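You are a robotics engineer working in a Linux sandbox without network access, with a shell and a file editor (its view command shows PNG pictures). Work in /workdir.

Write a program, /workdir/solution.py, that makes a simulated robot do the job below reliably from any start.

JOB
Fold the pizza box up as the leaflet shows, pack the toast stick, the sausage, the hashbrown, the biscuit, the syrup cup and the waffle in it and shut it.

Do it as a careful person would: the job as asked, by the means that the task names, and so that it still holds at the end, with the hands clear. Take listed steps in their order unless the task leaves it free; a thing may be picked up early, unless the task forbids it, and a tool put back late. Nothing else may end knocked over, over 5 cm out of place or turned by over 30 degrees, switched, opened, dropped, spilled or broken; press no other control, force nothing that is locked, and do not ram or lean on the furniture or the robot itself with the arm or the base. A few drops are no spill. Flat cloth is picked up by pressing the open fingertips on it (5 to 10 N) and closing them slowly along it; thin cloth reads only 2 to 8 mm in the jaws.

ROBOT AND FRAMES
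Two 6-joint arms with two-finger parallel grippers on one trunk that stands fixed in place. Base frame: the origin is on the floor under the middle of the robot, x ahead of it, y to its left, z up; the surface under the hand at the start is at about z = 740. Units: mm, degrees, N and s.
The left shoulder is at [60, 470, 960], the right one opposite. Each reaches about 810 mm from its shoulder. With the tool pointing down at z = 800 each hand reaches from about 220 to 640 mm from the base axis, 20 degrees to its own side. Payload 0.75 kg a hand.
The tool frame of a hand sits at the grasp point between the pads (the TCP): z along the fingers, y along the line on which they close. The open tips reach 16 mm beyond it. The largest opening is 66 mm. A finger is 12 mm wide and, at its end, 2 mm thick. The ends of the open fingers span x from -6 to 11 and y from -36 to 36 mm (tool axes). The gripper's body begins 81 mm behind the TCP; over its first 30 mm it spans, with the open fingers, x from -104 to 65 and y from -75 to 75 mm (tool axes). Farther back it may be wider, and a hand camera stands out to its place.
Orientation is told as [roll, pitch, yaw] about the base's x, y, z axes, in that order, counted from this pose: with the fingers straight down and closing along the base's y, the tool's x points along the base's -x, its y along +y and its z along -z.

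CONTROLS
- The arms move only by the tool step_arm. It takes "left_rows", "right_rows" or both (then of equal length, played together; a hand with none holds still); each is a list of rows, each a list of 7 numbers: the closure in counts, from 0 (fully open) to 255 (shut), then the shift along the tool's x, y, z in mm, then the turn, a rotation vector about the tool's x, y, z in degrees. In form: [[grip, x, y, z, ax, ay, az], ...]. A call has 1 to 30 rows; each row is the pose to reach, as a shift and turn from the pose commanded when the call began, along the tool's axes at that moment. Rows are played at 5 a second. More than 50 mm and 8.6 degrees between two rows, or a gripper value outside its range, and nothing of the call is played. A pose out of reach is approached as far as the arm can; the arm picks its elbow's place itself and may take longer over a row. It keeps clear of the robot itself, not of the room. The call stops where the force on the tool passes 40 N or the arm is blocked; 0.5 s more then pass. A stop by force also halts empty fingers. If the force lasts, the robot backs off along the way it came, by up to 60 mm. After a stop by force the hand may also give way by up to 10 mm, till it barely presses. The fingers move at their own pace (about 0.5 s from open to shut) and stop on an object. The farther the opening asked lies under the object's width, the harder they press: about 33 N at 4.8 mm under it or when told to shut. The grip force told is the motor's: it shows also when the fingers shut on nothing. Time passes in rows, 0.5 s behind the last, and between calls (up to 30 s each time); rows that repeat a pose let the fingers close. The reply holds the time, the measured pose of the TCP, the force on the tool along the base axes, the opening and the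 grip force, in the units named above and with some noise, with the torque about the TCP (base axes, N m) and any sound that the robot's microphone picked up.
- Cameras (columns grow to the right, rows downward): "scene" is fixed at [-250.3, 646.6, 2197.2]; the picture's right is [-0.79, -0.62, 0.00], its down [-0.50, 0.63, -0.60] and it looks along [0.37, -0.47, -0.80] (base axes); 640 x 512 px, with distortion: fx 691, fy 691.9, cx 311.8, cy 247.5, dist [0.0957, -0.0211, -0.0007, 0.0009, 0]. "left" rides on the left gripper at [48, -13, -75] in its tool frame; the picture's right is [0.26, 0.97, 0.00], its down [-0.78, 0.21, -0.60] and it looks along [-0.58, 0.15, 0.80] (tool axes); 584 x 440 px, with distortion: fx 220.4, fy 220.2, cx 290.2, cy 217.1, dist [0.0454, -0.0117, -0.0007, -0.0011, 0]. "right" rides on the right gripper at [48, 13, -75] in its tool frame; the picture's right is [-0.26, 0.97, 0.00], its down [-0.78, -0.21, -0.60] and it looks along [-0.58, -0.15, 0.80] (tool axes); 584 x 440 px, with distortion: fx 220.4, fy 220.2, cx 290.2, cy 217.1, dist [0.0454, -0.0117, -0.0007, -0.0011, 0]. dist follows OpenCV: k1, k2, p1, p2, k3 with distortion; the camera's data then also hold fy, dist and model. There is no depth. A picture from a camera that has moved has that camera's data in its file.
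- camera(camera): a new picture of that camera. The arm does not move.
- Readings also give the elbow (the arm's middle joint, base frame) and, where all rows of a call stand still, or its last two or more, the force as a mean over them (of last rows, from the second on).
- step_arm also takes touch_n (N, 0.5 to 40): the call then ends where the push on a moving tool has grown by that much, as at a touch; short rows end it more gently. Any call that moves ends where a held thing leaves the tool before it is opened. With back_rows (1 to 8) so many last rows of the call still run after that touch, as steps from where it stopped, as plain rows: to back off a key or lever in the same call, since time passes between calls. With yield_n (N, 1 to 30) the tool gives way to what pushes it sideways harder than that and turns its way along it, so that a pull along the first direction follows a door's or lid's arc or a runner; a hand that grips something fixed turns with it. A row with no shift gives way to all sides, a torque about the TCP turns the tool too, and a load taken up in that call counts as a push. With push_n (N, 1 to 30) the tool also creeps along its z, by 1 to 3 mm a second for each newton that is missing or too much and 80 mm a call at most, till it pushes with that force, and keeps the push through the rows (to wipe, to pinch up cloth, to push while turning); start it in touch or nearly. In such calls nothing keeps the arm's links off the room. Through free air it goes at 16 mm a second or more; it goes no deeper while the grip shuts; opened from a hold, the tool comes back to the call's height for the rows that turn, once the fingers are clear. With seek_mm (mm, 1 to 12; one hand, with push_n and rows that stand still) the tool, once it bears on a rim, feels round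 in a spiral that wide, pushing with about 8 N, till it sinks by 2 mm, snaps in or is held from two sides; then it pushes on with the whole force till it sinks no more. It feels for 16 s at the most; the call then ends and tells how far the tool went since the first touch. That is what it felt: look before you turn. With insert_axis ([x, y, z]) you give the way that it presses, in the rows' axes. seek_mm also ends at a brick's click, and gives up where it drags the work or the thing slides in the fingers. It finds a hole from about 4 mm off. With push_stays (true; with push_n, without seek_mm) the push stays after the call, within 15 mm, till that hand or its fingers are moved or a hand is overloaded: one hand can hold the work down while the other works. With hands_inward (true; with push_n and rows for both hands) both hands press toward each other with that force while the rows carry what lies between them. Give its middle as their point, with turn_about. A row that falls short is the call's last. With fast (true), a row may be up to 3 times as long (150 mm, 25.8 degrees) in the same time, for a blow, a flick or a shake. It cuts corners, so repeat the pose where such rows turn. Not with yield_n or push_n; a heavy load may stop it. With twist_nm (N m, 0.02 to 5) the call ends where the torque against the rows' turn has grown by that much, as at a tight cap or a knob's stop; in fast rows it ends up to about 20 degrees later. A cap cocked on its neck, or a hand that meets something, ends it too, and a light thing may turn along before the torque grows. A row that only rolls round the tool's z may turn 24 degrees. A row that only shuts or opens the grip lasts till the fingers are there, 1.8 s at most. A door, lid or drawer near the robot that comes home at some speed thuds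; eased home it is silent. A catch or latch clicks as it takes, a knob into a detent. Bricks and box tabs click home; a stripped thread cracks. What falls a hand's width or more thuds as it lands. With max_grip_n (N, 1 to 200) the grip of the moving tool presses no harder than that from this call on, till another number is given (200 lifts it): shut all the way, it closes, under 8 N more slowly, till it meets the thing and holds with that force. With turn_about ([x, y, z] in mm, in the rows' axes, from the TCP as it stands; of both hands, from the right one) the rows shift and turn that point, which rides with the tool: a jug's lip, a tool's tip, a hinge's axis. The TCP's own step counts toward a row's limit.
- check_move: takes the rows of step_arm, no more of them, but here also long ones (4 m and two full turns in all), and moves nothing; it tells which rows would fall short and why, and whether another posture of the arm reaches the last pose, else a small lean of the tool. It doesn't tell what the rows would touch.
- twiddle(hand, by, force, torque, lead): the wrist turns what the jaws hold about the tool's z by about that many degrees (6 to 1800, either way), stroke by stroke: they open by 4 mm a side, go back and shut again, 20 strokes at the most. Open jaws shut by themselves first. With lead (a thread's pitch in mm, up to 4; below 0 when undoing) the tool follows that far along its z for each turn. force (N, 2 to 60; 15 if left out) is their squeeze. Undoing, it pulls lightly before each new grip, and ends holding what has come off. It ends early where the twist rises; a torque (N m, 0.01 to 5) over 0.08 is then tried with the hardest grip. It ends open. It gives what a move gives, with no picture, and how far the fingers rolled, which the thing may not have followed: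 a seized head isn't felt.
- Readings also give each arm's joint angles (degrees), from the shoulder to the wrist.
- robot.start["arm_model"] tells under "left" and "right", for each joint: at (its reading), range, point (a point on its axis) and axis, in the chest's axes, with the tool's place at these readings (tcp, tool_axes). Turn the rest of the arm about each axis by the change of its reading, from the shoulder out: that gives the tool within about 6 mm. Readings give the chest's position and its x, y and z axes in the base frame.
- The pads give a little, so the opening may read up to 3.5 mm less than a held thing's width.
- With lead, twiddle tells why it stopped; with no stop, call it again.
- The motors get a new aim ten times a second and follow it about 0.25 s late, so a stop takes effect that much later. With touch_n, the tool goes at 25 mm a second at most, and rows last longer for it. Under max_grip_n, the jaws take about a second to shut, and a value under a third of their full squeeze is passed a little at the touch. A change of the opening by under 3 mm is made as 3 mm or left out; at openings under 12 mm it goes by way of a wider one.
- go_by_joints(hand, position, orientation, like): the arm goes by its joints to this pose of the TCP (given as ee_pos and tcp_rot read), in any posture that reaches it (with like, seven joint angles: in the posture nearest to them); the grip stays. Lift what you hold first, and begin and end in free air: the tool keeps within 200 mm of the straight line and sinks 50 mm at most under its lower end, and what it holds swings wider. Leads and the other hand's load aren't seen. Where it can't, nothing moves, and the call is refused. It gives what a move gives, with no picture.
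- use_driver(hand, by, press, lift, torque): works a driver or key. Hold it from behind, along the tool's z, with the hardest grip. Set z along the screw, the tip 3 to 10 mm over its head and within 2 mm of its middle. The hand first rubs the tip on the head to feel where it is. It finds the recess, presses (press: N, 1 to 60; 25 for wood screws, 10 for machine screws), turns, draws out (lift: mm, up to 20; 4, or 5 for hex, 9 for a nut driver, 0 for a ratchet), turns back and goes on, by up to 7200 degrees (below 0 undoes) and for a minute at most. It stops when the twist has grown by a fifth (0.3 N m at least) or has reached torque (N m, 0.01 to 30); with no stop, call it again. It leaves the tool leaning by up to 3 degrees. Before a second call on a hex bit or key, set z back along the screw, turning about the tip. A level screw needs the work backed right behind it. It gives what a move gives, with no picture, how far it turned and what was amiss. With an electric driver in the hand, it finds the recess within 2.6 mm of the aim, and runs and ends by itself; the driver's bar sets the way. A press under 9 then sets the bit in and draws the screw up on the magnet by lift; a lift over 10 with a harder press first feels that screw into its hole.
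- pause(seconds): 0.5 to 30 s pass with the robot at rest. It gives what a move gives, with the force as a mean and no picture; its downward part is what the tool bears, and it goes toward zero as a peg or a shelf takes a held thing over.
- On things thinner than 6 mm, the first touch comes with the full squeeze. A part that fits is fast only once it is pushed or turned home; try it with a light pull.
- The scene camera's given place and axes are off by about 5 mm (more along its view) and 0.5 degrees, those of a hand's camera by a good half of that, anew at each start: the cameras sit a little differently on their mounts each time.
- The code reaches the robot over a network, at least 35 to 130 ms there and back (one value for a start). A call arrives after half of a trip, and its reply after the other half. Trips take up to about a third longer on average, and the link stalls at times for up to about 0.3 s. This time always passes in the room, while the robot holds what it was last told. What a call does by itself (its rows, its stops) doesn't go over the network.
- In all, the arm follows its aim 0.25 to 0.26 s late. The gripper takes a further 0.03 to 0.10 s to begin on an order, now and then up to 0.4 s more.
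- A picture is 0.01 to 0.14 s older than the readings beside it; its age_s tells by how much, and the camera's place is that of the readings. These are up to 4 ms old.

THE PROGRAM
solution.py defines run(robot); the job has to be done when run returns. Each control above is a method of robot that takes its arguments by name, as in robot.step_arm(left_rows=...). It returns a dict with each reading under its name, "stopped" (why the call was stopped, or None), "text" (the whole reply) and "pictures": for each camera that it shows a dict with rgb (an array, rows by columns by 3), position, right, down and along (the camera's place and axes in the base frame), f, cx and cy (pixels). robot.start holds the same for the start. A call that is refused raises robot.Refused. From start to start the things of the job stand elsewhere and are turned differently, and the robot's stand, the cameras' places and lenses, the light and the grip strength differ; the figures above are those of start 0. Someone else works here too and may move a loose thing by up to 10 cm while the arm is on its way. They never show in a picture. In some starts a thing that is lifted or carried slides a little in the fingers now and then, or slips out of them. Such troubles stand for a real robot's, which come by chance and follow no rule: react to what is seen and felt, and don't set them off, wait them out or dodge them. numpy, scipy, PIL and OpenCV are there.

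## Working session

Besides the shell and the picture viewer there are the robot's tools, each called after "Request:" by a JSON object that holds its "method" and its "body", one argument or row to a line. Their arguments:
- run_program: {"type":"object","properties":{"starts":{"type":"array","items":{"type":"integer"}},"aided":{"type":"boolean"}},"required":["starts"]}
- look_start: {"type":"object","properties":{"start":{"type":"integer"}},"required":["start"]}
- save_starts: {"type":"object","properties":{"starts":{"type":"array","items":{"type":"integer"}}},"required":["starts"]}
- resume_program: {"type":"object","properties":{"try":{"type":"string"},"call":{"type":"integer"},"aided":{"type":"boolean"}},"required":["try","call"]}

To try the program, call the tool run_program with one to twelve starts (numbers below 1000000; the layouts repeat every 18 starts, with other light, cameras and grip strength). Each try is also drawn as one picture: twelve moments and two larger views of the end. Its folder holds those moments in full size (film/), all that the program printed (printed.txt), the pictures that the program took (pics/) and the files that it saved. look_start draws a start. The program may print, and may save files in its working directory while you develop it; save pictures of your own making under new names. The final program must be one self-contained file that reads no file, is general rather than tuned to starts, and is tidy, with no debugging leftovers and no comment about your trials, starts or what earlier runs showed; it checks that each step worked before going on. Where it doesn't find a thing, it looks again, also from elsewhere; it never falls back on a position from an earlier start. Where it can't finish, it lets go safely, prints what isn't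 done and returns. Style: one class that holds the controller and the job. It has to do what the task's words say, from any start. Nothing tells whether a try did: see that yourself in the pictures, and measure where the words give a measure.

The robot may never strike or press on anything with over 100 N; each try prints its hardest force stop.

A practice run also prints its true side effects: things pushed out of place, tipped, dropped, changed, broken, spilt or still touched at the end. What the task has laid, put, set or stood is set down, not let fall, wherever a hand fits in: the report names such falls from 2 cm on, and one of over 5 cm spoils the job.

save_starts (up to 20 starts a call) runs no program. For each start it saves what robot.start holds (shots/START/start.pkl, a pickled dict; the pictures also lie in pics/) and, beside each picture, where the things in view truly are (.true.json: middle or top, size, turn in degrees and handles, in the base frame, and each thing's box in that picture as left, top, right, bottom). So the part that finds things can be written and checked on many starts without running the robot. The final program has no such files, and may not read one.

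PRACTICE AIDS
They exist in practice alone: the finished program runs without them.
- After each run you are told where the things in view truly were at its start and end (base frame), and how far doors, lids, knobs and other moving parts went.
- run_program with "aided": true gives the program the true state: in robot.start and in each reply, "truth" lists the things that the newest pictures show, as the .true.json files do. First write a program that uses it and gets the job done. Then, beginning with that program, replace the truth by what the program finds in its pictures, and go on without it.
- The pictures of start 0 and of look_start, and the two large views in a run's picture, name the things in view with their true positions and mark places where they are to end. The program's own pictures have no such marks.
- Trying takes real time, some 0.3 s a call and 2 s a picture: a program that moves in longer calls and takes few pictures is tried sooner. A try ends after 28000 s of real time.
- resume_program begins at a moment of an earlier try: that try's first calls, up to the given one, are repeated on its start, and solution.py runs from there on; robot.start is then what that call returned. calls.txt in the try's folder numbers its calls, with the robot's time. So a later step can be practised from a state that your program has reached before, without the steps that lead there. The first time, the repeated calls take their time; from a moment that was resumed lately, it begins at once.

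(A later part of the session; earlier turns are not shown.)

View /workdir/v/a.png

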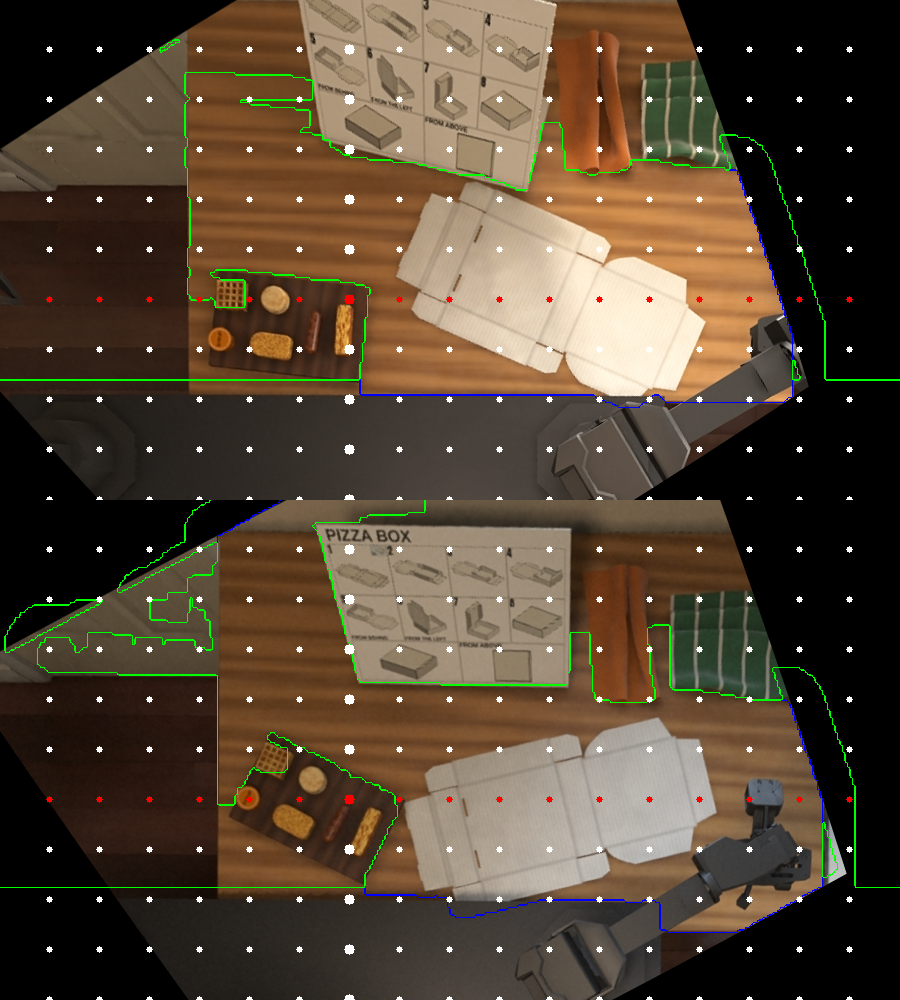

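Request:
{"method": "run_program", "body": {
  "starts": [217,219,220,224,225,226,227,228,229,230,231,233],
  "aided": true
}}

```text
start 217: the program ran to its end; ended at 705 s after 348 calls; force stops 1, the hardest at 40 N; side effects: none; picture: runs/077_start217/film.png
truly, at the start (base frame, mm): pizza box middle [410.0, -128.0, 741.0], turned 153.0 degrees; toast stick middle [383.0, 187.0, 762.0], turned 5.0 degrees; pizza box inside top [410.0, -129.0, 743.0], turned 153.0 degrees; sausage middle [370.0, 247.0, 762.0], turned 0.0 degrees; hashbrown middle [331.0, 325.0, 760.0], turned 91.0 degrees; biscuit middle [421.0, 329.0, 764.0], turned 3.0 degrees; syrup cup middle [326.0, 420.0, 763.0], turned 3.0 degrees; waffle middle [416.0, 416.0, 760.0], turned 6.0 degrees; pizza box right front ear middle [360.0, 42.0, 741.0], turned to -0.0 degrees (shut 90.0, open 0.0); pizza box right side middle [301.0, -71.0, 741.0], turned to 0.0 degrees (shut 90.0, open 0.0); pizza box front wall middle [469.0, -14.0, 741.0], turned to -0.0 degrees (shut 90.0, open 0.0); pizza box wall top middle [483.0, 13.0, 741.0], turned to -0.0 degrees (shut 90.0, open 0.0); pizza box inner wall middle [496.0, 39.0, 741.0], turned to 0.0 degrees (shut 90.0, open 0.0); pizza box right back ear middle [243.0, -185.0, 741.0], turned to 0.0 degrees (shut 90.0, open 0.0); serving board middle [377.0, 302.0, 746.0], turned 3.0 degrees; pizza box back wall middle [352.0, -242.0, 741.0], turned to -0.0 degrees (shut 90.0, open 0.0)
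truly, at the end (base frame, mm): pizza box middle [389.0, -94.0, 742.0], turned -179.0 degrees; toast stick middle [383.0, 187.0, 762.0], turned 5.0 degrees; pizza box inside top [389.0, -96.0, 743.0], turned -179.0 degrees; sausage middle [370.0, 247.0, 762.0], turned 0.0 degrees; hashbrown middle [331.0, 325.0, 760.0], turned 91.0 degrees; biscuit middle [421.0, 329.0, 764.0], turned 3.0 degrees; syrup cup middle [326.0, 420.0, 763.0], turned 3.0 degrees; waffle middle [416.0, 416.0, 760.0], turned 6.0 degrees; pizza box inner wall middle [386.0, 34.0, 813.0], turned to 58.6 degrees (shut 90.0, open 0.0); pizza box right front ear middle [313.0, 6.0, 774.0], turned to 84.7 degrees (shut 90.0, open 0.0); pizza box wall top middle [386.0, 42.0, 786.0], turned to 1.1 degrees (shut 90.0, open 0.0); pizza box front wall middle [387.0, 24.0, 763.0], turned to 52.6 degrees (shut 90.0, open 0.0); pizza box right side middle [286.0, -96.0, 767.0], turned to 76.9 degrees (shut 90.0, open 0.0); pizza box left front ear middle [467.0, 10.0, 777.0], turned to 81.2 degrees (shut 90.0, open 0.0); pizza box left side middle [495.0, -92.0, 766.0], turned to 67.8 degrees (shut 90.0, open 0.0); pizza box right back ear middle [315.0, -202.0, 774.0], turned to 73.7 degrees (shut 90.0, open 0.0)
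truly, parts that move: pizza box right front ear turns from 90 (shut) to 0 (open) degrees: -0 at the start, -7.8 to 143.6 on the way, 84.7 at the end; pizza box right side turns from 90 (shut) to 0 (open) degrees: 0 at the start, 0 to 138.4 on the way, 76.9 at the end; pizza box front wall turns from 90 (shut) to 0 (open) degrees: -0 at the start, -0.2 to 97.4 on the way, 52.6 at the end; pizza box wall top turns from 90 (shut) to 0 (open) degrees: -0 at the start, -0.1 to 12.2 on the way, 1.1 at the end; pizza box inner wall turns from 90 (shut) to 0 (open) degrees: 0 at the start, 0 to 116.5 on the way, 58.6 at the end; pizza box right back ear turns from 90 (shut) to 0 (open) degrees: 0 at the start, -7.8 to 142 on the way, 73.7 at the end; pizza box back wall turns from 90 (shut) to 0 (open) degrees: -0 at the start, -0.6 to 0.2 on the way, 0 at the end; pizza box lid flap turns from 90 (shut) to 0 (open) degrees: 0 at the start, 0 to 0.1 on the way, 0.1 at the end
Stopped because it found no way there; nothing moved. Not done: folding the front wall, folding the wings and the flap, raising the back wall and the lid, packing the foods, shutting the lid.

start 219: the program ran to its end; ended at 1342 s after 681 calls; force stops 2, the hardest at 40 N; side effects: go box is still touched; go box front is still touched; go box inner is still touched; picture: runs/077_start219/film.png
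truly, at the start (base frame, mm): pizza box middle [350.0, -251.0, 741.0], turned -167.0 degrees; toast stick middle [305.0, 97.0, 762.0], turned -37.0 degrees; pizza box inside top [351.0, -253.0, 743.0], turned -167.0 degrees; sausage middle [335.0, 150.0, 762.0], turned -42.0 degrees; hashbrown middle [358.0, 235.0, 760.0], turned 49.0 degrees; biscuit middle [428.0, 178.0, 764.0], turned -39.0 degrees; syrup cup middle [417.0, 309.0, 763.0], turned -39.0 degrees; waffle middle [482.0, 246.0, 760.0], turned -36.0 degrees; pizza box inner wall middle [308.0, -68.0, 741.0], turned to -0.0 degrees (shut 90.0, open 0.0); pizza box wall top middle [315.0, -97.0, 741.0], turned to -0.0 degrees (shut 90.0, open 0.0); pizza box front wall middle [321.0, -126.0, 741.0], turned to -0.0 degrees (shut 90.0, open 0.0); pizza box left front ear middle [441.0, -99.0, 741.0], turned to -0.0 degrees (shut 90.0, open 0.0); pizza box right front ear middle [202.0, -155.0, 741.0], turned to -0.0 degrees (shut 90.0, open 0.0); serving board middle [377.0, 187.0, 746.0], turned -39.0 degrees; pizza box left side middle [470.0, -223.0, 741.0], turned to 0.0 degrees (shut 90.0, open 0.0); pizza box right side middle [230.0, -279.0, 741.0], turned to 0.0 degrees (shut 90.0, open 0.0)
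truly, at the end (base frame, mm): pizza box middle [329.0, -176.0, 746.0], turned 179.0 degrees; toast stick middle [302.0, 100.0, 762.0], turned -37.0 degrees; pizza box inside top [329.0, -177.0, 748.0], turned 179.0 degrees; sausage middle [335.0, 150.0, 762.0], turned -42.0 degrees; hashbrown middle [357.0, 235.0, 760.0], turned 49.0 degrees; biscuit middle [428.0, 178.0, 764.0], turned -39.0 degrees; syrup cup middle [417.0, 309.0, 763.0], turned -39.0 degrees; waffle middle [482.0, 246.0, 760.0], turned -36.0 degrees; pizza box front wall middle [330.0, -74.0, 771.0], turned to 90.4 degrees (shut 90.0, open 0.0); pizza box inner wall middle [330.0, -82.0, 776.0], turned to 120.3 degrees (shut 90.0, open 0.0); pizza box wall top middle [330.0, -77.0, 800.0], turned to 54.3 degrees (shut 90.0, open 0.0); pizza box left side middle [426.0, -177.0, 773.0], turned to 87.8 degrees (shut 90.0, open 0.0); pizza box right side middle [231.0, -174.0, 773.0], turned to 87.8 degrees (shut 90.0, open 0.0); pizza box right back ear middle [259.0, -278.0, 776.0], turned to 79.5 degrees (shut 90.0, open 0.0); pizza box left back ear middle [397.0, -283.0, 776.0], turned to 73.1 degrees (shut 90.0, open 0.0); pizza box back wall middle [327.0, -304.0, 747.0], turned to -3.4 degrees (shut 90.0, open 0.0)
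truly, parts that move: pizza box inner wall turns from 90 (shut) to 0 (open) degrees: -0 at the start, -0 to 146.2 on the way, 120.3 at the end; pizza box wall top turns from 90 (shut) to 0 (open) degrees: -0 at the start, -0.1 to 60.6 on the way, 54.3 at the end; pizza box front wall turns from 90 (shut) to 0 (open) degrees: -0 at the start, -0.2 to 92.6 on the way, 90.4 at the end; pizza box left front ear turns from 90 (shut) to 0 (open) degrees: -0 at the start, -12.8 to 138.3 on the way, 89.9 at the end; pizza box right front ear turns from 90 (shut) to 0 (open) degrees: -0 at the start, -4.1 to 144 on the way, 89.9 at the end; pizza box left side turns from 90 (shut) to 0 (open) degrees: 0 at the start, 0 to 142.2 on the way, 87.8 at the end; pizza box right side turns from 90 (shut) to 0 (open) degrees: 0 at the start, 0 to 136.6 on the way, 87.8 at the end; pizza box right lid wing turns from 90 (shut) to 0 (open) degrees: 0 at the start, -0.4 to 0.2 on the way, -0.4 at the end
Stopped because it found no way there; nothing moved. Not done: folding the front wall, folding the wings and the flap, raising the back wall and the lid, packing the foods, shutting the lid.

start 220: the program ran to its end; ended at 1041 s after 489 calls; force stops 1, the hardest at 40 N; side effects: none; picture: runs/077_start220/film.png
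truly, at the start (base frame, mm): pizza box middle [517.0, -284.0, 741.0], turned 162.0 degrees; toast stick middle [510.0, 279.0, 762.0], turned 172.0 degrees; pizza box inside top [516.0, -286.0, 743.0], turned 162.0 degrees; sausage middle [510.0, 219.0, 762.0], turned 167.0 degrees; hashbrown middle [531.0, 134.0, 760.0], turned -102.0 degrees; biscuit middle [442.0, 149.0, 764.0], turned 170.0 degrees; syrup cup middle [515.0, 40.0, 763.0], turned 170.0 degrees; waffle middle [428.0, 63.0, 760.0], turned 173.0 degrees; pizza box right front ear middle [440.0, -125.0, 742.0], turned to -0.0 degrees (shut 90.0, open 0.0); pizza box right side middle [400.0, -246.0, 741.0], turned to -0.0 degrees (shut 90.0, open 0.0); pizza box front wall middle [557.0, -163.0, 741.0], turned to -0.0 degrees (shut 90.0, open 0.0); pizza box wall top middle [566.0, -134.0, 741.0], turned to 0.0 degrees (shut 90.0, open 0.0); pizza box inner wall middle [575.0, -106.0, 741.0], turned to 0.0 degrees (shut 90.0, open 0.0); serving board middle [491.0, 166.0, 746.0], turned 170.0 degrees; pizza box right back ear middle [360.0, -367.0, 741.0], turned to 0.0 degrees (shut 90.0, open 0.0); pizza box back wall middle [476.0, -406.0, 742.0], turned to 0.0 degrees (shut 90.0, open 0.0)
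truly, at the end (base frame, mm): pizza box middle [361.0, 592.0, 54.0], turned 178.0 degrees; toast stick middle [510.0, 279.0, 762.0], turned 172.0 degrees; sausage middle [510.0, 219.0, 762.0], turned 167.0 degrees; biscuit middle [442.0, 149.0, 764.0], turned 170.0 degrees; syrup cup middle [515.0, 40.0, 763.0], turned 170.0 degrees; waffle middle [428.0, 67.0, 760.0], turned 168.0 degrees
truly, parts that move: pizza box right front ear turns from 90 (shut) to 0 (open) degrees: -0 at the start, -27.8 to 143.4 on the way, 79.8 at the end; pizza box right side turns from 90 (shut) to 0 (open) degrees: -0 at the start, -0 to 147.9 on the way, 81.6 at the end; pizza box front wall turns from 90 (shut) to 0 (open) degrees: -0 at the start, -3.8 to 0.4 on the way, -3.2 at the end; pizza box wall top turns from 90 (shut) to 0 (open) degrees: 0 at the start, -3.6 to 12.4 on the way, -0.8 at the end; pizza box inner wall turns from 90 (shut) to 0 (open) degrees: 0 at the start, 0 to 118.9 on the way, 20.9 at the end; pizza box right back ear turns from 90 (shut) to 0 (open) degrees: 0 at the start, -27.8 to 146.8 on the way, 45.2 at the end; pizza box back wall turns from 90 (shut) to 0 (open) degrees: 0 at the start, -2.4 to 5.1 on the way, -2.4 at the end; pizza box lid flap turns from 90 (shut) to 0 (open) degrees: 0 at the start, 0 to 0.6 on the way, 0.6 at the end
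Stopped because the box can't be found. Not done: folding the front wall, folding the wings and the flap, raising the back wall and the lid, packing the foods, shutting the lid.

start 224: the program ran to its end; ended at 1020 s after 491 calls; force stops 0; side effects: none; picture: runs/077_start224/film.png
truly, at the start (base frame, mm): pizza box middle [347.0, -325.0, 741.0], turned -166.0 degrees; toast stick middle [320.0, -27.0, 762.0], turned -24.0 degrees; pizza box inside top [347.0, -327.0, 743.0], turned -166.0 degrees; sausage middle [338.0, 32.0, 762.0], turned -29.0 degrees; hashbrown middle [342.0, 119.0, 760.0], turned 62.0 degrees; biscuit middle [423.0, 79.0, 764.0], turned -26.0 degrees; syrup cup middle [384.0, 204.0, 763.0], turned -26.0 degrees; waffle middle [461.0, 157.0, 760.0], turned -23.0 degrees; pizza box inner wall middle [302.0, -143.0, 741.0], turned to 0.0 degrees (shut 90.0, open 0.0); pizza box wall top middle [309.0, -172.0, 741.0], turned to -0.0 degrees (shut 90.0, open 0.0); pizza box front wall middle [316.0, -201.0, 741.0], turned to -0.0 degrees (shut 90.0, open 0.0); serving board middle [371.0, 76.0, 746.0], turned -26.0 degrees; pizza box left front ear middle [436.0, -172.0, 741.0], turned to -0.0 degrees (shut 90.0, open 0.0); pizza box right front ear middle [197.0, -231.0, 741.0], turned to -0.0 degrees (shut 90.0, open 0.0); pizza box left side middle [466.0, -296.0, 741.0], turned to 0.0 degrees (shut 90.0, open 0.0); pizza box right side middle [227.0, -355.0, 741.0], turned to 0.0 degrees (shut 90.0, open 0.0)
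truly, at the end (base frame, mm): pizza box middle [416.0, 302.0, 769.0], turned -179.0 degrees; toast stick middle [322.0, -15.0, 762.0], turned -24.0 degrees; pizza box inside top [416.0, 300.0, 771.0], turned -179.0 degrees; sausage middle [338.0, 42.0, 762.0], turned -29.0 degrees; pizza box right front ear middle [336.0, 406.0, 804.0], turned to 80.9 degrees (shut 90.0, open 0.0); pizza box right side middle [311.0, 302.0, 803.0], turned to 64.3 degrees (shut 90.0, open 0.0); pizza box inner wall middle [413.0, 481.0, 765.0], turned to 54.1 degrees (shut 90.0, open 0.0); pizza box front wall middle [413.0, 429.0, 755.0], turned to -7.2 degrees (shut 90.0, open 0.0); pizza box wall top middle [412.0, 458.0, 749.0], turned to -1.3 degrees (shut 90.0, open 0.0); pizza box left front ear middle [486.0, 410.0, 782.0], turned to 76.0 degrees (shut 90.0, open 0.0); pizza box right back ear middle [326.0, 179.0, 818.0], turned to 27.0 degrees (shut 90.0, open 0.0); pizza box left side middle [517.0, 305.0, 786.0], turned to 84.9 degrees (shut 90.0, open 0.0); pizza box left back ear middle [491.0, 199.0, 800.0], turned to 74.6 degrees (shut 90.0, open 0.0); pizza box back wall middle [418.0, 174.0, 779.0], turned to -2.6 degrees (shut 90.0, open 0.0)
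truly, parts that move: pizza box inner wall turns from 90 (shut) to 0 (open) degrees: 0 at the start, 0 to 114.1 on the way, 54.1 at the end; pizza box wall top turns from 90 (shut) to 0 (open) degrees: -0 at the start, -2.5 to 12.9 on the way, -1.3 at the end; pizza box front wall turns from 90 (shut) to 0 (open) degrees: -0 at the start, -20.2 to 11.2 on the way, -7.2 at the end; pizza box left front ear turns from 90 (shut) to 0 (open) degrees: -0 at the start, -19.9 to 141.1 on the way, 76 at the end; pizza box right front ear turns from 90 (shut) to 0 (open) degrees: -0 at the start, -0 to 138.7 on the way, 80.9 at the end; pizza box left side turns from 90 (shut) to 0 (open) degrees: 0 at the start, 0 to 144.9 on the way, 84.9 at the end; pizza box right side turns from 90 (shut) to 0 (open) degrees: 0 at the start, 0 to 127.3 on the way, 64.3 at the end; pizza box right lid wing turns from 90 (shut) to 0 (open) degrees: 0 at the start, 0 to 0.2 on the way, 0.2 at the end
Stopped because the box can't be found. Not done: folding the front wall, folding the wings and the flap, raising the back wall and the lid, packing the foods, shutting the lid.

start 225: the program ran to its end; ended at 900 s after 419 calls; force stops 2, the hardest at 45 N; side effects: none; picture: runs/077_start225/film.png
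truly, at the start (base frame, mm): pizza box middle [427.0, -320.0, 741.0], turned 157.0 degrees; toast stick middle [315.0, 9.0, 762.0], turned -4.0 degrees; pizza box inside top [427.0, -321.0, 743.0], turned 157.0 degrees; sausage middle [311.0, 70.0, 762.0], turned -9.0 degrees; hashbrown middle [285.0, 153.0, 760.0], turned 82.0 degrees; biscuit middle [374.0, 144.0, 764.0], turned -6.0 degrees; syrup cup middle [295.0, 248.0, 763.0], turned -6.0 degrees; waffle middle [383.0, 230.0, 760.0], turned -3.0 degrees; serving board middle [327.0, 124.0, 746.0], turned -6.0 degrees; pizza box right front ear middle [365.0, -154.0, 741.0], turned to -0.0 degrees (shut 90.0, open 0.0); pizza box right side middle [314.0, -271.0, 741.0], turned to 0.0 degrees (shut 90.0, open 0.0); pizza box front wall middle [478.0, -202.0, 741.0], turned to -0.0 degrees (shut 90.0, open 0.0); pizza box wall top middle [490.0, -175.0, 741.0], turned to -0.0 degrees (shut 90.0, open 0.0); pizza box inner wall middle [502.0, -148.0, 741.0], turned to 0.0 degrees (shut 90.0, open 0.0); pizza box right back ear middle [264.0, -388.0, 741.0], turned to 0.0 degrees (shut 90.0, open 0.0); pizza box back wall middle [377.0, -438.0, 741.0], turned to -0.0 degrees (shut 90.0, open 0.0)
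truly, at the end (base frame, mm): pizza box middle [321.0, -238.0, 741.0], turned 173.0 degrees; toast stick middle [314.0, 10.0, 762.0], turned -4.0 degrees; pizza box inside top [321.0, -239.0, 743.0], turned 173.0 degrees; sausage middle [311.0, 70.0, 762.0], turned -9.0 degrees; hashbrown middle [285.0, 153.0, 760.0], turned 82.0 degrees; biscuit middle [374.0, 144.0, 764.0], turned -6.0 degrees; syrup cup middle [295.0, 248.0, 763.0], turned -6.0 degrees; waffle middle [383.0, 230.0, 760.0], turned -3.0 degrees; pizza box left back ear middle [388.0, -353.0, 776.0], turned to 72.7 degrees (shut 90.0, open 0.0); pizza box right back ear middle [227.0, -335.0, 777.0], turned to 71.4 degrees (shut 90.0, open 0.0); pizza box back wall middle [306.0, -365.0, 742.0], turned to 0.0 degrees (shut 90.0, open 0.0); pizza box left side middle [427.0, -250.0, 766.0], turned to 68.7 degrees (shut 90.0, open 0.0); pizza box right side middle [214.0, -225.0, 766.0], turned to 64.5 degrees (shut 90.0, open 0.0); pizza box inner wall middle [335.0, -122.0, 813.0], turned to 70.1 degrees (shut 90.0, open 0.0); pizza box wall top middle [337.0, -107.0, 790.0], turned to 0.9 degrees (shut 90.0, open 0.0); pizza box left front ear middle [412.0, -146.0, 777.0], turned to 83.3 degrees (shut 90.0, open 0.0)
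truly, parts that move: pizza box right front ear turns from 90 (shut) to 0 (open) degrees: -0 at the start, -0 to 132.6 on the way, 78.7 at the end; pizza box right side turns from 90 (shut) to 0 (open) degrees: 0 at the start, 0 to 128 on the way, 64.5 at the end; pizza box front wall turns from 90 (shut) to 0 (open) degrees: -0 at the start, -0.2 to 101.4 on the way, 58.2 at the end; pizza box wall top turns from 90 (shut) to 0 (open) degrees: -0 at the start, -1.1 to 12.2 on the way, 0.9 at the end; pizza box inner wall turns from 90 (shut) to 0 (open) degrees: 0 at the start, -0.1 to 137.5 on the way, 70.1 at the end; pizza box right back ear turns from 90 (shut) to 0 (open) degrees: 0 at the start, 0 to 138 on the way, 71.4 at the end; pizza box back wall turns from 90 (shut) to 0 (open) degrees: -0 at the start, -0.4 to 0.2 on the way, 0 at the end; pizza box lid flap turns from 90 (shut) to 0 (open) degrees: 0 at the start, 0 to 0 on the way, 0 at the end
Stopped because the left hand can't reach [346. -69. 827.]. Not done: folding the front wall, folding the wings and the flap, raising the back wall and the lid, packing the foods, shutting the lid.

start 226: the program ran to its end; ended at 1006 s after 510 calls; force stops 1, the hardest at 40 N; side effects: go box inner is still touched; picture: runs/077_start226/film.png
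truly, at the start (base frame, mm): pizza box middle [387.0, -380.0, 741.0], turned 155.0 degrees; toast stick middle [300.0, 149.0, 762.0], turned -103.0 degrees; pizza box inside top [386.0, -381.0, 743.0], turned 155.0 degrees; sausage middle [360.0, 143.0, 762.0], turned -108.0 degrees; hashbrown middle [447.0, 156.0, 760.0], turned -17.0 degrees; biscuit middle [424.0, 69.0, 764.0], turned -105.0 degrees; syrup cup middle [539.0, 131.0, 763.0], turned -105.0 degrees; waffle middle [508.0, 47.0, 760.0], turned -102.0 degrees; pizza box right front ear middle [329.0, -212.0, 741.0], turned to -0.0 degrees (shut 90.0, open 0.0); pizza box wall top middle [454.0, -236.0, 741.0], turned to -0.0 degrees (shut 90.0, open 0.0); pizza box inner wall middle [466.0, -210.0, 741.0], turned to 0.0 degrees (shut 90.0, open 0.0); pizza box front wall middle [441.0, -263.0, 741.0], turned to -0.0 degrees (shut 90.0, open 0.0); serving board middle [411.0, 119.0, 746.0], turned -105.0 degrees; pizza box right side middle [275.0, -327.0, 741.0], turned to 0.0 degrees (shut 90.0, open 0.0); pizza box left front ear middle [552.0, -316.0, 741.0], turned to -0.0 degrees (shut 90.0, open 0.0); pizza box left side middle [498.0, -432.0, 741.0], turned to 0.0 degrees (shut 90.0, open 0.0)
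truly, at the end (base frame, mm): pizza box middle [362.0, -141.0, 742.0], turned 173.0 degrees; toast stick middle [300.0, 149.0, 762.0], turned -103.0 degrees; pizza box inside top [361.0, -143.0, 744.0], turned 173.0 degrees; sausage middle [360.0, 143.0, 762.0], turned -108.0 degrees; hashbrown middle [447.0, 156.0, 760.0], turned -17.0 degrees; biscuit middle [424.0, 69.0, 764.0], turned -105.0 degrees; syrup cup middle [539.0, 131.0, 763.0], turned -105.0 degrees; waffle middle [508.0, 47.0, 760.0], turned -102.0 degrees; pizza box inner wall middle [373.0, -49.0, 795.0], turned to 79.7 degrees (shut 90.0, open 0.0); pizza box wall top middle [377.0, -22.0, 794.0], turned to 36.3 degrees (shut 90.0, open 0.0); pizza box front wall middle [376.0, -31.0, 766.0], turned to 69.1 degrees (shut 90.0, open 0.0); pizza box left front ear middle [442.0, -51.0, 769.0], turned to 87.4 degrees (shut 90.0, open 0.0); pizza box right front ear middle [307.0, -34.0, 769.0], turned to 87.7 degrees (shut 90.0, open 0.0); pizza box right side middle [265.0, -129.0, 769.0], turned to 88.0 degrees (shut 90.0, open 0.0); pizza box left side middle [459.0, -153.0, 769.0], turned to 87.3 degrees (shut 90.0, open 0.0); pizza box right back ear middle [280.0, -237.0, 770.0], turned to 75.0 degrees (shut 90.0, open 0.0)
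truly, parts that move: pizza box right front ear turns from 90 (shut) to 0 (open) degrees: -0 at the start, -27.9 to 143.9 on the way, 87.7 at the end; pizza box wall top turns from 90 (shut) to 0 (open) degrees: -0 at the start, -0.1 to 64.7 on the way, 36.3 at the end; pizza box inner wall turns from 90 (shut) to 0 (open) degrees: 0 at the start, -0.1 to 123.2 on the way, 79.7 at the end; pizza box front wall turns from 90 (shut) to 0 (open) degrees: -0 at the start, -3.6 to 92.4 on the way, 69.1 at the end; pizza box right side turns from 90 (shut) to 0 (open) degrees: 0 at the start, 0 to 146.8 on the way, 88 at the end; pizza box left front ear turns from 90 (shut) to 0 (open) degrees: -0 at the start, -13.2 to 140 on the way, 87.4 at the end; pizza box left side turns from 90 (shut) to 0 (open) degrees: 0 at the start, 0 to 142.3 on the way, 87.3 at the end; pizza box lid flap turns from 90 (shut) to 0 (open) degrees: 0 at the start, 0 to 0.1 on the way, 0.1 at the end
Stopped because it found no way there; nothing moved. Not done: folding the front wall, folding the wings and the flap, raising the back wall and the lid, packing the foods, shutting the lid.

start 227: the program ran to its end; ended at 902 s after 427 calls; force stops 0; side effects: none; picture: runs/077_start227/film.png
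truly, at the start (base frame, mm): pizza box middle [486.0, -276.0, 741.0], turned 166.0 degrees; toast stick middle [469.0, 256.0, 762.0], turned -176.0 degrees; pizza box inside top [486.0, -278.0, 743.0], turned 166.0 degrees; sausage middle [481.0, 196.0, 762.0], turned 179.0 degrees; hashbrown middle [518.0, 117.0, 760.0], turned -90.0 degrees; biscuit middle [428.0, 114.0, 764.0], turned -178.0 degrees; syrup cup middle [521.0, 22.0, 763.0], turned -178.0 degrees; waffle middle [431.0, 27.0, 760.0], turned -175.0 degrees; pizza box right front ear middle [397.0, -123.0, 741.0], turned to -0.0 degrees (shut 90.0, open 0.0); pizza box right side middle [366.0, -247.0, 741.0], turned to 0.0 degrees (shut 90.0, open 0.0); pizza box front wall middle [517.0, -152.0, 741.0], turned to -0.0 degrees (shut 90.0, open 0.0); pizza box wall top middle [524.0, -123.0, 741.0], turned to -0.0 degrees (shut 90.0, open 0.0); pizza box inner wall middle [531.0, -95.0, 741.0], turned to 0.0 degrees (shut 90.0, open 0.0); serving board middle [472.0, 141.0, 746.0], turned -178.0 degrees; pizza box right back ear middle [336.0, -370.0, 741.0], turned to 0.0 degrees (shut 90.0, open 0.0); pizza box back wall middle [455.0, -401.0, 741.0], turned to -0.0 degrees (shut 90.0, open 0.0)
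truly, at the end (base frame, mm): pizza box middle [369.0, -220.0, 741.0], turned 179.0 degrees; toast stick middle [469.0, 256.0, 762.0], turned -176.0 degrees; pizza box inside top [368.0, -222.0, 743.0], turned 179.0 degrees; sausage middle [481.0, 196.0, 762.0], turned 179.0 degrees; hashbrown middle [518.0, 117.0, 760.0], turned -90.0 degrees; biscuit middle [428.0, 114.0, 764.0], turned -178.0 degrees; syrup cup middle [521.0, 22.0, 763.0], turned -178.0 degrees; waffle middle [431.0, 27.0, 760.0], turned -175.0 degrees; pizza box inner wall middle [371.0, -126.0, 770.0], turned to 102.3 degrees (shut 90.0, open 0.0); pizza box front wall middle [371.0, -119.0, 768.0], turned to 89.6 degrees (shut 90.0, open 0.0); pizza box wall top middle [371.0, -122.0, 795.0], turned to 76.7 degrees (shut 90.0, open 0.0); pizza box right front ear middle [303.0, -120.0, 769.0], turned to 89.6 degrees (shut 90.0, open 0.0); pizza box left front ear middle [439.0, -124.0, 769.0], turned to 89.6 degrees (shut 90.0, open 0.0); pizza box right side middle [272.0, -218.0, 768.0], turned to 88.8 degrees (shut 90.0, open 0.0); pizza box left side middle [466.0, -223.0, 768.0], turned to 88.8 degrees (shut 90.0, open 0.0); pizza box right back ear middle [297.0, -326.0, 769.0], turned to 71.6 degrees (shut 90.0, open 0.0)
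truly, parts that move: pizza box right front ear turns from 90 (shut) to 0 (open) degrees: -0 at the start, -28.8 to 143.4 on the way, 89.6 at the end; pizza box right side turns from 90 (shut) to 0 (open) degrees: 0 at the start, 0 to 147.1 on the way, 88.8 at the end; pizza box front wall turns from 90 (shut) to 0 (open) degrees: -0 at the start, -3.6 to 92.6 on the way, 89.6 at the end; pizza box wall top turns from 90 (shut) to 0 (open) degrees: -0 at the start, -5.9 to 80.7 on the way, 76.7 at the end; pizza box inner wall turns from 90 (shut) to 0 (open) degrees: 0 at the start, -0.1 to 123 on the way, 102.3 at the end; pizza box right back ear turns from 90 (shut) to 0 (open) degrees: 0 at the start, -28.8 to 139.8 on the way, 71.6 at the end; pizza box back wall turns from 90 (shut) to 0 (open) degrees: -0 at the start, -0.3 to 0.3 on the way, 0 at the end; pizza box lid flap turns from 90 (shut) to 0 (open) degrees: 0 at the start, 0 to 0.1 on the way, 0.1 at the end
Stopped because it found no way there; nothing moved. Not done: folding the front wall, folding the wings and the flap, raising the back wall and the lid, packing the foods, shutting the lid.

start 228: the program ran to its end; ended at 983 s after 463 calls; force stops 1, the hardest at 40 N; side effects: none; picture: runs/077_start228/film.png
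truly, at the start (base frame, mm): pizza box middle [543.0, -251.0, 741.0], turned -175.0 degrees; toast stick middle [453.0, 91.0, 762.0], turned -35.0 degrees; pizza box inside top [543.0, -253.0, 743.0], turned -175.0 degrees; sausage middle [481.0, 145.0, 762.0], turned -40.0 degrees; hashbrown middle [501.0, 230.0, 760.0], turned 51.0 degrees; biscuit middle [573.0, 176.0, 764.0], turned -37.0 degrees; syrup cup middle [558.0, 306.0, 763.0], turned -37.0 degrees; waffle middle [625.0, 246.0, 760.0], turned -34.0 degrees; pizza box right front ear middle [410.0, -134.0, 741.0], turned to -0.0 degrees (shut 90.0, open 0.0); pizza box right side middle [420.0, -261.0, 741.0], turned to 0.0 degrees (shut 90.0, open 0.0); pizza box inner wall middle [528.0, -64.0, 741.0], turned to -0.0 degrees (shut 90.0, open 0.0); pizza box wall top middle [531.0, -93.0, 741.0], turned to -0.0 degrees (shut 90.0, open 0.0); pizza box front wall middle [533.0, -123.0, 741.0], turned to -0.0 degrees (shut 90.0, open 0.0); serving board middle [522.0, 183.0, 746.0], turned -37.0 degrees; pizza box right back ear middle [431.0, -388.0, 741.0], turned to 0.0 degrees (shut 90.0, open 0.0); pizza box left front ear middle [656.0, -114.0, 741.0], turned to -0.0 degrees (shut 90.0, open 0.0)
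truly, at the end (base frame, mm): pizza box middle [356.0, -117.0, 741.0], turned -178.0 degrees; toast stick middle [453.0, 91.0, 762.0], turned -35.0 degrees; pizza box inside top [356.0, -119.0, 743.0], turned -178.0 degrees; sausage middle [481.0, 145.0, 762.0], turned -40.0 degrees; hashbrown middle [501.0, 230.0, 760.0], turned 51.0 degrees; biscuit middle [573.0, 176.0, 764.0], turned -37.0 degrees; syrup cup middle [558.0, 306.0, 763.0], turned -37.0 degrees; waffle middle [625.0, 246.0, 760.0], turned -34.0 degrees; pizza box left back ear middle [429.0, -221.0, 770.0], turned to 75.0 degrees (shut 90.0, open 0.0); pizza box right back ear middle [279.0, -223.0, 777.0], turned to 78.0 degrees (shut 90.0, open 0.0); pizza box back wall middle [359.0, -245.0, 742.0], turned to 0.1 degrees (shut 90.0, open 0.0); pizza box left side middle [454.0, -114.0, 768.0], turned to 85.5 degrees (shut 90.0, open 0.0); pizza box right side middle [249.0, -120.0, 766.0], turned to 68.4 degrees (shut 90.0, open 0.0); pizza box inner wall middle [352.0, 3.0, 815.0], turned to 59.0 degrees (shut 90.0, open 0.0); pizza box wall top middle [352.0, 15.0, 789.0], turned to 3.8 degrees (shut 90.0, open 0.0); pizza box left front ear middle [422.0, -14.0, 770.0], turned to 84.9 degrees (shut 90.0, open 0.0)
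truly, parts that move: pizza box right front ear turns from 90 (shut) to 0 (open) degrees: -0 at the start, -0.8 to 139 on the way, 82.6 at the end; pizza box right side turns from 90 (shut) to 0 (open) degrees: 0 at the start, 0 to 131.6 on the way, 68.4 at the end; pizza box inner wall turns from 90 (shut) to 0 (open) degrees: -0 at the start, -0 to 108.4 on the way, 59 at the end; pizza box wall top turns from 90 (shut) to 0 (open) degrees: -0 at the start, -0.1 to 15.8 on the way, 3.8 at the end; pizza box front wall turns from 90 (shut) to 0 (open) degrees: -0 at the start, -0.2 to 101.7 on the way, 57.6 at the end; pizza box right back ear turns from 90 (shut) to 0 (open) degrees: 0 at the start, -0.9 to 142 on the way, 78 at the end; pizza box left front ear turns from 90 (shut) to 0 (open) degrees: -0 at the start, -15.4 to 137.8 on the way, 84.9 at the end; pizza box lid turns from 90 (shut) to 0 (open) degrees: 0 at the start, -0.1 to 0 on the way, 0 at the end
Stopped because the left hand can't reach [348.  54. 827.]. Not done: folding the front wall, folding the wings and the flap, raising the back wall and the lid, packing the foods, shutting the lid.

start 229: the program ran to its end; ended at 1273 s after 615 calls; force stops 2, the hardest at 40 N; side effects: none; picture: runs/077_start229/film.png
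truly, at the start (base frame, mm): pizza box middle [503.0, -320.0, 741.0], turned 155.0 degrees; toast stick middle [546.0, 15.0, 762.0], turned 19.0 degrees; pizza box inside top [503.0, -321.0, 743.0], turned 155.0 degrees; sausage middle [519.0, 69.0, 762.0], turned 14.0 degrees; hashbrown middle [461.0, 135.0, 760.0], turned 105.0 degrees; biscuit middle [547.0, 162.0, 764.0], turned 17.0 degrees; syrup cup middle [433.0, 226.0, 763.0], turned 17.0 degrees; waffle middle [521.0, 245.0, 760.0], turned 20.0 degrees; pizza box right front ear middle [446.0, -152.0, 741.0], turned to -0.0 degrees (shut 90.0, open 0.0); pizza box right side middle [392.0, -268.0, 741.0], turned to 0.0 degrees (shut 90.0, open 0.0); serving board middle [512.0, 125.0, 746.0], turned 17.0 degrees; pizza box front wall middle [558.0, -203.0, 741.0], turned to -0.0 degrees (shut 90.0, open 0.0); pizza box wall top middle [570.0, -176.0, 741.0], turned to -0.0 degrees (shut 90.0, open 0.0); pizza box inner wall middle [583.0, -150.0, 741.0], turned to 0.0 degrees (shut 90.0, open 0.0); pizza box right back ear middle [338.0, -383.0, 741.0], turned to 0.0 degrees (shut 90.0, open 0.0); pizza box back wall middle [449.0, -436.0, 741.0], turned to -0.0 degrees (shut 90.0, open 0.0)
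truly, at the end (base frame, mm): pizza box middle [360.0, -304.0, 742.0], turned 179.0 degrees; toast stick middle [546.0, 15.0, 762.0], turned 19.0 degrees; pizza box inside top [360.0, -306.0, 743.0], turned 179.0 degrees; sausage middle [519.0, 69.0, 762.0], turned 14.0 degrees; hashbrown middle [461.0, 135.0, 760.0], turned 105.0 degrees; biscuit middle [547.0, 162.0, 764.0], turned 17.0 degrees; syrup cup middle [433.0, 226.0, 763.0], turned 17.0 degrees; waffle middle [521.0, 245.0, 760.0], turned 20.0 degrees; pizza box right lid wing middle [241.0, -556.0, 742.0], turned to 0.1 degrees (shut 90.0, open 0.0); pizza box lid flap middle [351.0, -674.0, 742.0], turned to 0.0 degrees (shut 90.0, open 0.0); pizza box lid middle [354.0, -555.0, 741.0], turned to 0.0 degrees (shut 90.0, open 0.0); pizza box right back ear middle [288.0, -408.0, 769.0], turned to 75.1 degrees (shut 90.0, open 0.0); pizza box left lid wing middle [467.0, -562.0, 742.0], turned to 0.5 degrees (shut 90.0, open 0.0)
truly, parts that move: pizza box right front ear turns from 90 (shut) to 0 (open) degrees: -0 at the start, -27.9 to 139.3 on the way, 76.6 at the end; pizza box right side turns from 90 (shut) to 0 (open) degrees: 0 at the start, 0 to 148.1 on the way, 88.1 at the end; pizza box front wall turns from 90 (shut) to 0 (open) degrees: -0 at the start, -2.6 to 1.1 on the way, 0 at the end; pizza box wall top turns from 90 (shut) to 0 (open) degrees: -0 at the start, -5.3 to 12.8 on the way, 1.3 at the end; pizza box inner wall turns from 90 (shut) to 0 (open) degrees: 0 at the start, -0.1 to 119.3 on the way, 60.4 at the end; pizza box right back ear turns from 90 (shut) to 0 (open) degrees: 0 at the start, -28.3 to 144 on the way, 75.1 at the end; pizza box back wall turns from 90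 (shut) to 0 (open) degrees: -0 at the start, -0.3 to 1.3 on the way, -0 at the end; pizza box lid flap turns from 90 (shut) to 0 (open) degrees: 0 at the start, 0 to 0 on the way, 0 at the end
Stopped because the left hand can't reach the front wall. Not done: folding the front wall, folding the wings and the flap, raising the back wall and the lid, packing the foods, shutting the lid.

start 230: the program ran to its end; ended at 1028 s after 484 calls; force stops 1, the hardest at 40 N; side effects: none; picture: runs/077_start230/film.png
truly, at the start (base frame, mm): pizza box middle [505.0, -281.0, 741.0], turned 157.0 degrees; toast stick middle [430.0, 53.0, 762.0], turned -37.0 degrees; pizza box inside top [504.0, -282.0, 743.0], turned 157.0 degrees; sausage middle [461.0, 106.0, 762.0], turned -42.0 degrees; hashbrown middle [484.0, 190.0, 760.0], turned 49.0 degrees; biscuit middle [554.0, 133.0, 764.0], turned -39.0 degrees; syrup cup middle [544.0, 264.0, 763.0], turned -39.0 degrees; waffle middle [609.0, 201.0, 760.0], turned -36.0 degrees; pizza box right front ear middle [442.0, -115.0, 741.0], turned to -0.0 degrees (shut 90.0, open 0.0); pizza box right side middle [392.0, -232.0, 741.0], turned to 0.0 degrees (shut 90.0, open 0.0); pizza box front wall middle [555.0, -163.0, 741.0], turned to -0.0 degrees (shut 90.0, open 0.0); pizza box right back ear middle [342.0, -350.0, 741.0], turned to 0.0 degrees (shut 90.0, open 0.0); pizza box wall top middle [567.0, -135.0, 741.0], turned to -0.0 degrees (shut 90.0, open 0.0); pizza box inner wall middle [579.0, -108.0, 741.0], turned to 0.0 degrees (shut 90.0, open 0.0); pizza box back wall middle [455.0, -399.0, 741.0], turned to -0.0 degrees (shut 90.0, open 0.0); serving board middle [503.0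, 142.0, 746.0], turned -39.0 degrees
truly, at the end (base frame, mm): pizza box middle [350.0, -131.0, 741.0], turned -177.0 degrees; toast stick middle [430.0, 53.0, 762.0], turned -37.0 degrees; pizza box inside top [350.0, -133.0, 743.0], turned -177.0 degrees; sausage middle [461.0, 106.0, 762.0], turned -42.0 degrees; hashbrown middle [484.0, 190.0, 760.0], turned 49.0 degrees; biscuit middle [554.0, 133.0, 764.0], turned -39.0 degrees; syrup cup middle [544.0, 264.0, 763.0], turned -39.0 degrees; waffle middle [609.0, 201.0, 760.0], turned -36.0 degrees; pizza box left back ear middle [428.0, -234.0, 772.0], turned to 72.3 degrees (shut 90.0, open 0.0); pizza box right back ear middle [275.0, -242.0, 776.0], turned to 71.5 degrees (shut 90.0, open 0.0); pizza box back wall middle [356.0, -259.0, 742.0], turned to 0.0 degrees (shut 90.0, open 0.0); pizza box left side middle [450.0, -126.0, 768.0], turned to 81.2 degrees (shut 90.0, open 0.0); pizza box right side middle [244.0, -136.0, 766.0], turned to 68.6 degrees (shut 90.0, open 0.0); pizza box inner wall middle [344.0, -18.0, 808.0], turned to 75.1 degrees (shut 90.0, open 0.0); pizza box wall top middle [343.0, 1.0, 789.0], turned to 10.2 degrees (shut 90.0, open 0.0); pizza box left front ear middle [416.0, -27.0, 772.0], turned to 84.3 degrees (shut 90.0, open 0.0)
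truly, parts that move: pizza box right front ear turns from 90 (shut) to 0 (open) degrees: -0 at the start, -0.8 to 137.7 on the way, 81.8 at the end; pizza box right side turns from 90 (shut) to 0 (open) degrees: 0 at the start, 0 to 130.2 on the way, 68.6 at the end; pizza box front wall turns from 90 (shut) to 0 (open) degrees: -0 at the start, -0.3 to 99.2 on the way, 56.2 at the end; pizza box right back ear turns from 90 (shut) to 0 (open) degrees: 0 at the start, -0.8 to 136.6 on the way, 71.5 at the end; pizza box wall top turns from 90 (shut) to 0 (open) degrees: -0 at the start, -0.1 to 26.8 on the way, 10.2 at the end; pizza box inner wall turns from 90 (shut) to 0 (open) degrees: 0 at the start, -1.5 to 138.6 on the way, 75.1 at the end; pizza box back wall turns from 90 (shut) to 0 (open) degrees: -0 at the start, -0.1 to 0.2 on the way, 0 at the end; pizza box lid flap turns from 90 (shut) to 0 (open) degrees: 0 at the start, 0 to 0 on the way, 0 at the end
Stopped because the arm stopped short: out of reach. Not done: folding the front wall, folding the wings and the flap, raising the back wall and the lid, packing the foods, shutting the lid.

start 231: the program ran to its end; ended at 2048 s after 994 calls; force stops 2, the hardest at 42 N; side effects: none; picture: runs/077_start231/film.png
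truly, at the start (base frame, mm): pizza box middle [427.0, -373.0, 741.0], turned 152.0 degrees; toast stick middle [511.0, -33.0, 762.0], turned 67.0 degrees; pizza box inside top [426.0, -375.0, 743.0], turned 152.0 degrees; sausage middle [452.0, -17.0, 762.0], turned 62.0 degrees; hashbrown middle [365.0, -16.0, 760.0], turned 153.0 degrees; biscuit middle [402.0, 66.0, 764.0], turned 65.0 degrees; syrup cup middle [278.0, 24.0, 763.0], turned 65.0 degrees; waffle middle [323.0, 102.0, 760.0], turned 68.0 degrees; pizza box right side middle [318.0, -316.0, 741.0], turned to 0.0 degrees (shut 90.0, open 0.0); pizza box right front ear middle [378.0, -203.0, 741.0], turned to -0.0 degrees (shut 90.0, open 0.0); serving board middle [406.0, 15.0, 746.0], turned 65.0 degrees; pizza box front wall middle [487.0, -260.0, 741.0], turned to -0.0 degrees (shut 90.0, open 0.0); pizza box wall top middle [501.0, -234.0, 741.0], turned to -0.0 degrees (shut 90.0, open 0.0); pizza box inner wall middle [515.0, -208.0, 741.0], turned to 0.0 degrees (shut 90.0, open 0.0); pizza box right back ear middle [259.0, -428.0, 741.0], turned to 0.0 degrees (shut 90.0, open 0.0); pizza box back wall middle [367.0, -487.0, 741.0], turned to -0.0 degrees (shut 90.0, open 0.0)
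truly, at the end (base frame, mm): pizza box middle [321.0, -202.0, 741.0], turned -150.0 degrees
truly, parts that move: pizza box right side turns from 90 (shut) to 0 (open) degrees: 0 at the start, 0 to 147.8 on the way, 88.9 at the end; pizza box right front ear turns from 90 (shut) to 0 (open) degrees: -0 at the start, -27.8 to 143.9 on the way, 89.6 at the end; pizza box front wall turns from 90 (shut) to 0 (open) degrees: -0 at the start, -3.3 to 91.6 on the way, 89.5 at the end; pizza box wall top turns from 90 (shut) to 0 (open) degrees: -0 at the start, -2.6 to 84.4 on the way, 83 at the end; pizza box inner wall turns from 90 (shut) to 0 (open) degrees: 0 at the start, -0.2 to 124.1 on the way, 96.2 at the end; pizza box right back ear turns from 90 (shut) to 0 (open) degrees: 0 at the start, -27.8 to 160.9 on the way, 89.6 at the end; pizza box back wall turns from 90 (shut) to 0 (open) degrees: -0 at the start, -0.2 to 90.5 on the way, 90 at the end; pizza box lid flap turns from 90 (shut) to 0 (open) degrees: 0 at the start, 0 to 134.8 on the way, 88.3 at the end
The box is folded, packed and shut.

start 233: the program ran to its end; ended at 880 s after 417 calls; force stops 0; side effects: go box inner is still touched; picture: runs/077_start233/film.png
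truly, at the start (base frame, mm): pizza box middle [490.0, -241.0, 741.0], turned 168.0 degrees; toast stick middle [400.0, 214.0, 762.0], turned -76.0 degrees; pizza box inside top [490.0, -243.0, 743.0], turned 168.0 degrees; sausage middle [457.0, 236.0, 762.0], turned -81.0 degrees; hashbrown middle [528.0, 287.0, 760.0], turned 10.0 degrees; biscuit middle [547.0, 199.0, 764.0], turned -78.0 degrees; syrup cup middle [621.0, 307.0, 763.0], turned -78.0 degrees; waffle middle [632.0, 217.0, 760.0], turned -75.0 degrees; pizza box right front ear middle [396.0, -91.0, 741.0], turned to -0.0 degrees (shut 90.0, open 0.0); pizza box right side middle [370.0, -216.0, 741.0], turned to 0.0 degrees (shut 90.0, open 0.0); pizza box front wall middle [517.0, -116.0, 741.0], turned to -0.0 degrees (shut 90.0, open 0.0); pizza box wall top middle [523.0, -86.0, 741.0], turned to -0.0 degrees (shut 90.0, open 0.0); pizza box inner wall middle [529.0, -58.0, 741.0], turned to 0.0 degrees (shut 90.0, open 0.0); pizza box right back ear middle [344.0, -341.0, 741.0], turned to 0.0 degrees (shut 90.0, open 0.0)
truly, at the end (base frame, mm): pizza box middle [397.0, -53.0, 741.0], turned -177.0 degrees; toast stick middle [400.0, 214.0, 762.0], turned -76.0 degrees; pizza box inside top [397.0, -54.0, 743.0], turned -177.0 degrees; sausage middle [457.0, 236.0, 762.0], turned -81.0 degrees; hashbrown middle [528.0, 287.0, 760.0], turned 10.0 degrees; biscuit middle [547.0, 199.0, 764.0], turned -78.0 degrees; syrup cup middle [621.0, 307.0, 763.0], turned -78.0 degrees; waffle middle [632.0, 217.0, 760.0], turned -75.0 degrees; pizza box inner wall middle [393.0, 31.0, 789.0], turned to 86.1 degrees (shut 90.0, open 0.0); pizza box wall top middle [392.0, 57.0, 797.0], turned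 to 37.5 degrees (shut 90.0, open 0.0); pizza box front wall middle [392.0, 54.0, 768.0], turned to 79.5 degrees (shut 90.0, open 0.0); pizza box left front ear middle [460.0, 49.0, 769.0], turned to 88.7 degrees (shut 90.0, open 0.0); pizza box right front ear middle [325.0, 43.0, 769.0], turned to 88.7 degrees (shut 90.0, open 0.0); pizza box right side middle [300.0, -57.0, 768.0], turned to 88.5 degrees (shut 90.0, open 0.0); pizza box left side middle [495.0, -48.0, 768.0], turned to 88.4 degrees (shut 90.0, open 0.0); pizza box right back ear middle [333.0, -164.0, 769.0], turned to 70.7 degrees (shut 90.0, open 0.0)
truly, parts that move: pizza box right front ear turns from 90 (shut) to 0 (open) degrees: -0 at the start, -27.9 to 140.8 on the way, 88.7 at the end; pizza box right side turns from 90 (shut) to 0 (open) degrees: 0 at the start, 0 to 146.5 on the way, 88.5 at the end; pizza box front wall turns from 90 (shut) to 0 (open) degrees: -0 at the start, -0.2 to 92.3 on the way, 79.5 at the end; pizza box wall top turns from 90 (shut) to 0 (open) degrees: -0 at the start, -0.6 to 62.6 on the way, 37.5 at the end; pizza box inner wall turns from 90 (shut) to 0 (open) degrees: 0 at the start, -0.1 to 124.2 on the way, 86.1 at the end; pizza box right back ear turns from 90 (shut) to 0 (open) degrees: 0 at the start, -27.9 to 136.7 on the way, 70.7 at the end; pizza box lid flap turns from 90 (shut) to 0 (open) degrees: 0 at the start, 0 to 0 on the way, 0 at the end; pizza box right lid wing turns from 90 (shut) to 0 (open) degrees: 0 at the start, 0 to 0 on the way, 0 at the end
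Stopped because it found no way there; nothing moved. Not done: folding the front wall, folding the wings and the flap, raising the back wall and the lid, packing the foods, shutting the lid.
```

```bash
cd /workdir; for s in 217 219 220 224 225 226 227 228 229 230 231 233; do echo "== $s" $(grep -E 'RETRY|MARK (inner|ready|clamped|stage[5-9])|click' runs/077_start$s/log.txt | sed -E 's/^\[([0-9]+) [0-9]+s\]/\1/; s/ call [0-9]+//; s/MARK //; s/RETRY (fold_easiest|close_front)/R:/; s/the arm stopped short: //; s/stopped in //; s/: the force on.*/ 40N/; s/NOTE..heard: //; s/$/;/' ); done | cut -c1-520
```

```text
== 217 255 inner; 279 ready; 326 clamped; 338 R: row 4 (right hand) 40N;
== 219 168 R: row 10 (right hand) 40N; 204 R: row 10 (right hand) 40N; 236 R: the near back ear isn't folded in; 251 R: the near back ear isn't folded in; 394 R: the inner panel doesn't stand; 400 inner; 424 R: the left hand's camera doesn't see the box; 430 ready; 483 R: the front wall doesn't come up; 491 ready; 542 clamped; 598 R: the front wall's tabs aren't in their slots; 606 ready; 647 clamped;
== 220 306 inner; 330 ready; 343 R: row 5 (left hand) 40N; 351 ready; 394 R: the front wall doesn't come up; 402 ready; 436 clamped; 476 R: the front wall's tabs aren't in their slots; 485 R: the box can't be found; 489 R: the box can't be found;
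== 224 186 R: the near back ear isn't folded in; 287 inner; 323 R: the left hand's camera doesn't see the box; 329 ready; 366 R: the front wall doesn't come up; 374 ready; 425 clamped; 478 R: the front wall's tabs aren't in their slots; 487 R: the box can't be found; 491 R: the box can't be found;
== 225 243 R: row 2 (right hand) 40N; 263 inner; 293 ready; 337 clamped; 346 R: row 6 (right hand) 40N; 354 ready; 360 R: the left hand can't reach [346. -69. 827.]; 369 ready; 376 R: the left hand can't reach [346. -69. 827.]; 385 ready; 395 R: the left hand can't reach [346. -69. 827.]; 404 ready; 411 R: the left hand can't reach [346. -69. 827.];
== 226 171 R: row 11 (right hand) 40N; 340 R: the inner panel doesn't stand; 387 inner; 411 ready; 455 clamped;
== 227 306 R: the inner panel doesn't stand; 327 inner; 351 ready; 401 clamped; 420 NOTE ['heard: click, click', 'row 2 (left hand): the held thing left the tool; the commanded pose is now the measured one'];
== 228 169 R: the near back ear isn't folded in; 302 inner; 326 ready; 375 clamped; 387 R: row 4 (right hand) 40N; 401 ready; 408 R: the left hand can't reach [348. 55. 827.]; 417 ready; 423 R: the left hand can't reach [348. 54. 827.]; 432 ready; 439 R: the left hand can't reach [348. 54. 827.]; 448 ready; 455 R: the left hand can't reach [348. 54. 827.];
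== 229 146 R: row 4 (right hand) 40N; 275 R: the far panel doesn't stand; 374 R: row 3 (right hand) 40N; 557 R: the inner panel doesn't stand; 576 inner; 600 ready; 600 R: the left hand can't reach the front wall; 606 ready; 606 R: the left hand can't reach the front wall; 609 ready; 609 R: the left hand can't reach the front wall; 612 ready; 612 R: the left hand can't reach the front wall; 615 ready; 615 R: the left hand can't reach the front wall;
== 230 318 R: the inner panel doesn't stand; 324 inner; 348 R: the left hand's camera doesn't see the box; 354 ready; 404 clamped; 416 R: row 4 (right hand) 40N; 430 ready; 440 R: out of reach; 449 ready; 458 R: out of reach; 467 ready; 476 R: out of reach;
== 231 157 R: row 13 (right hand) 40N; 351 R: the inner panel doesn't stand; 375 R: row 6 (right hand) 40N; 399 inner; 429 ready; 481 clamped; 504 NOTE ['heard: click, click']; 514 stage5; 688 stage6; 746 stage7; 911 RETRY pack_next the waffle isn't between the fingers; 955 stage8; 994 stage9;
== 233 312 inner; 342 ready; 389 clamped;
```

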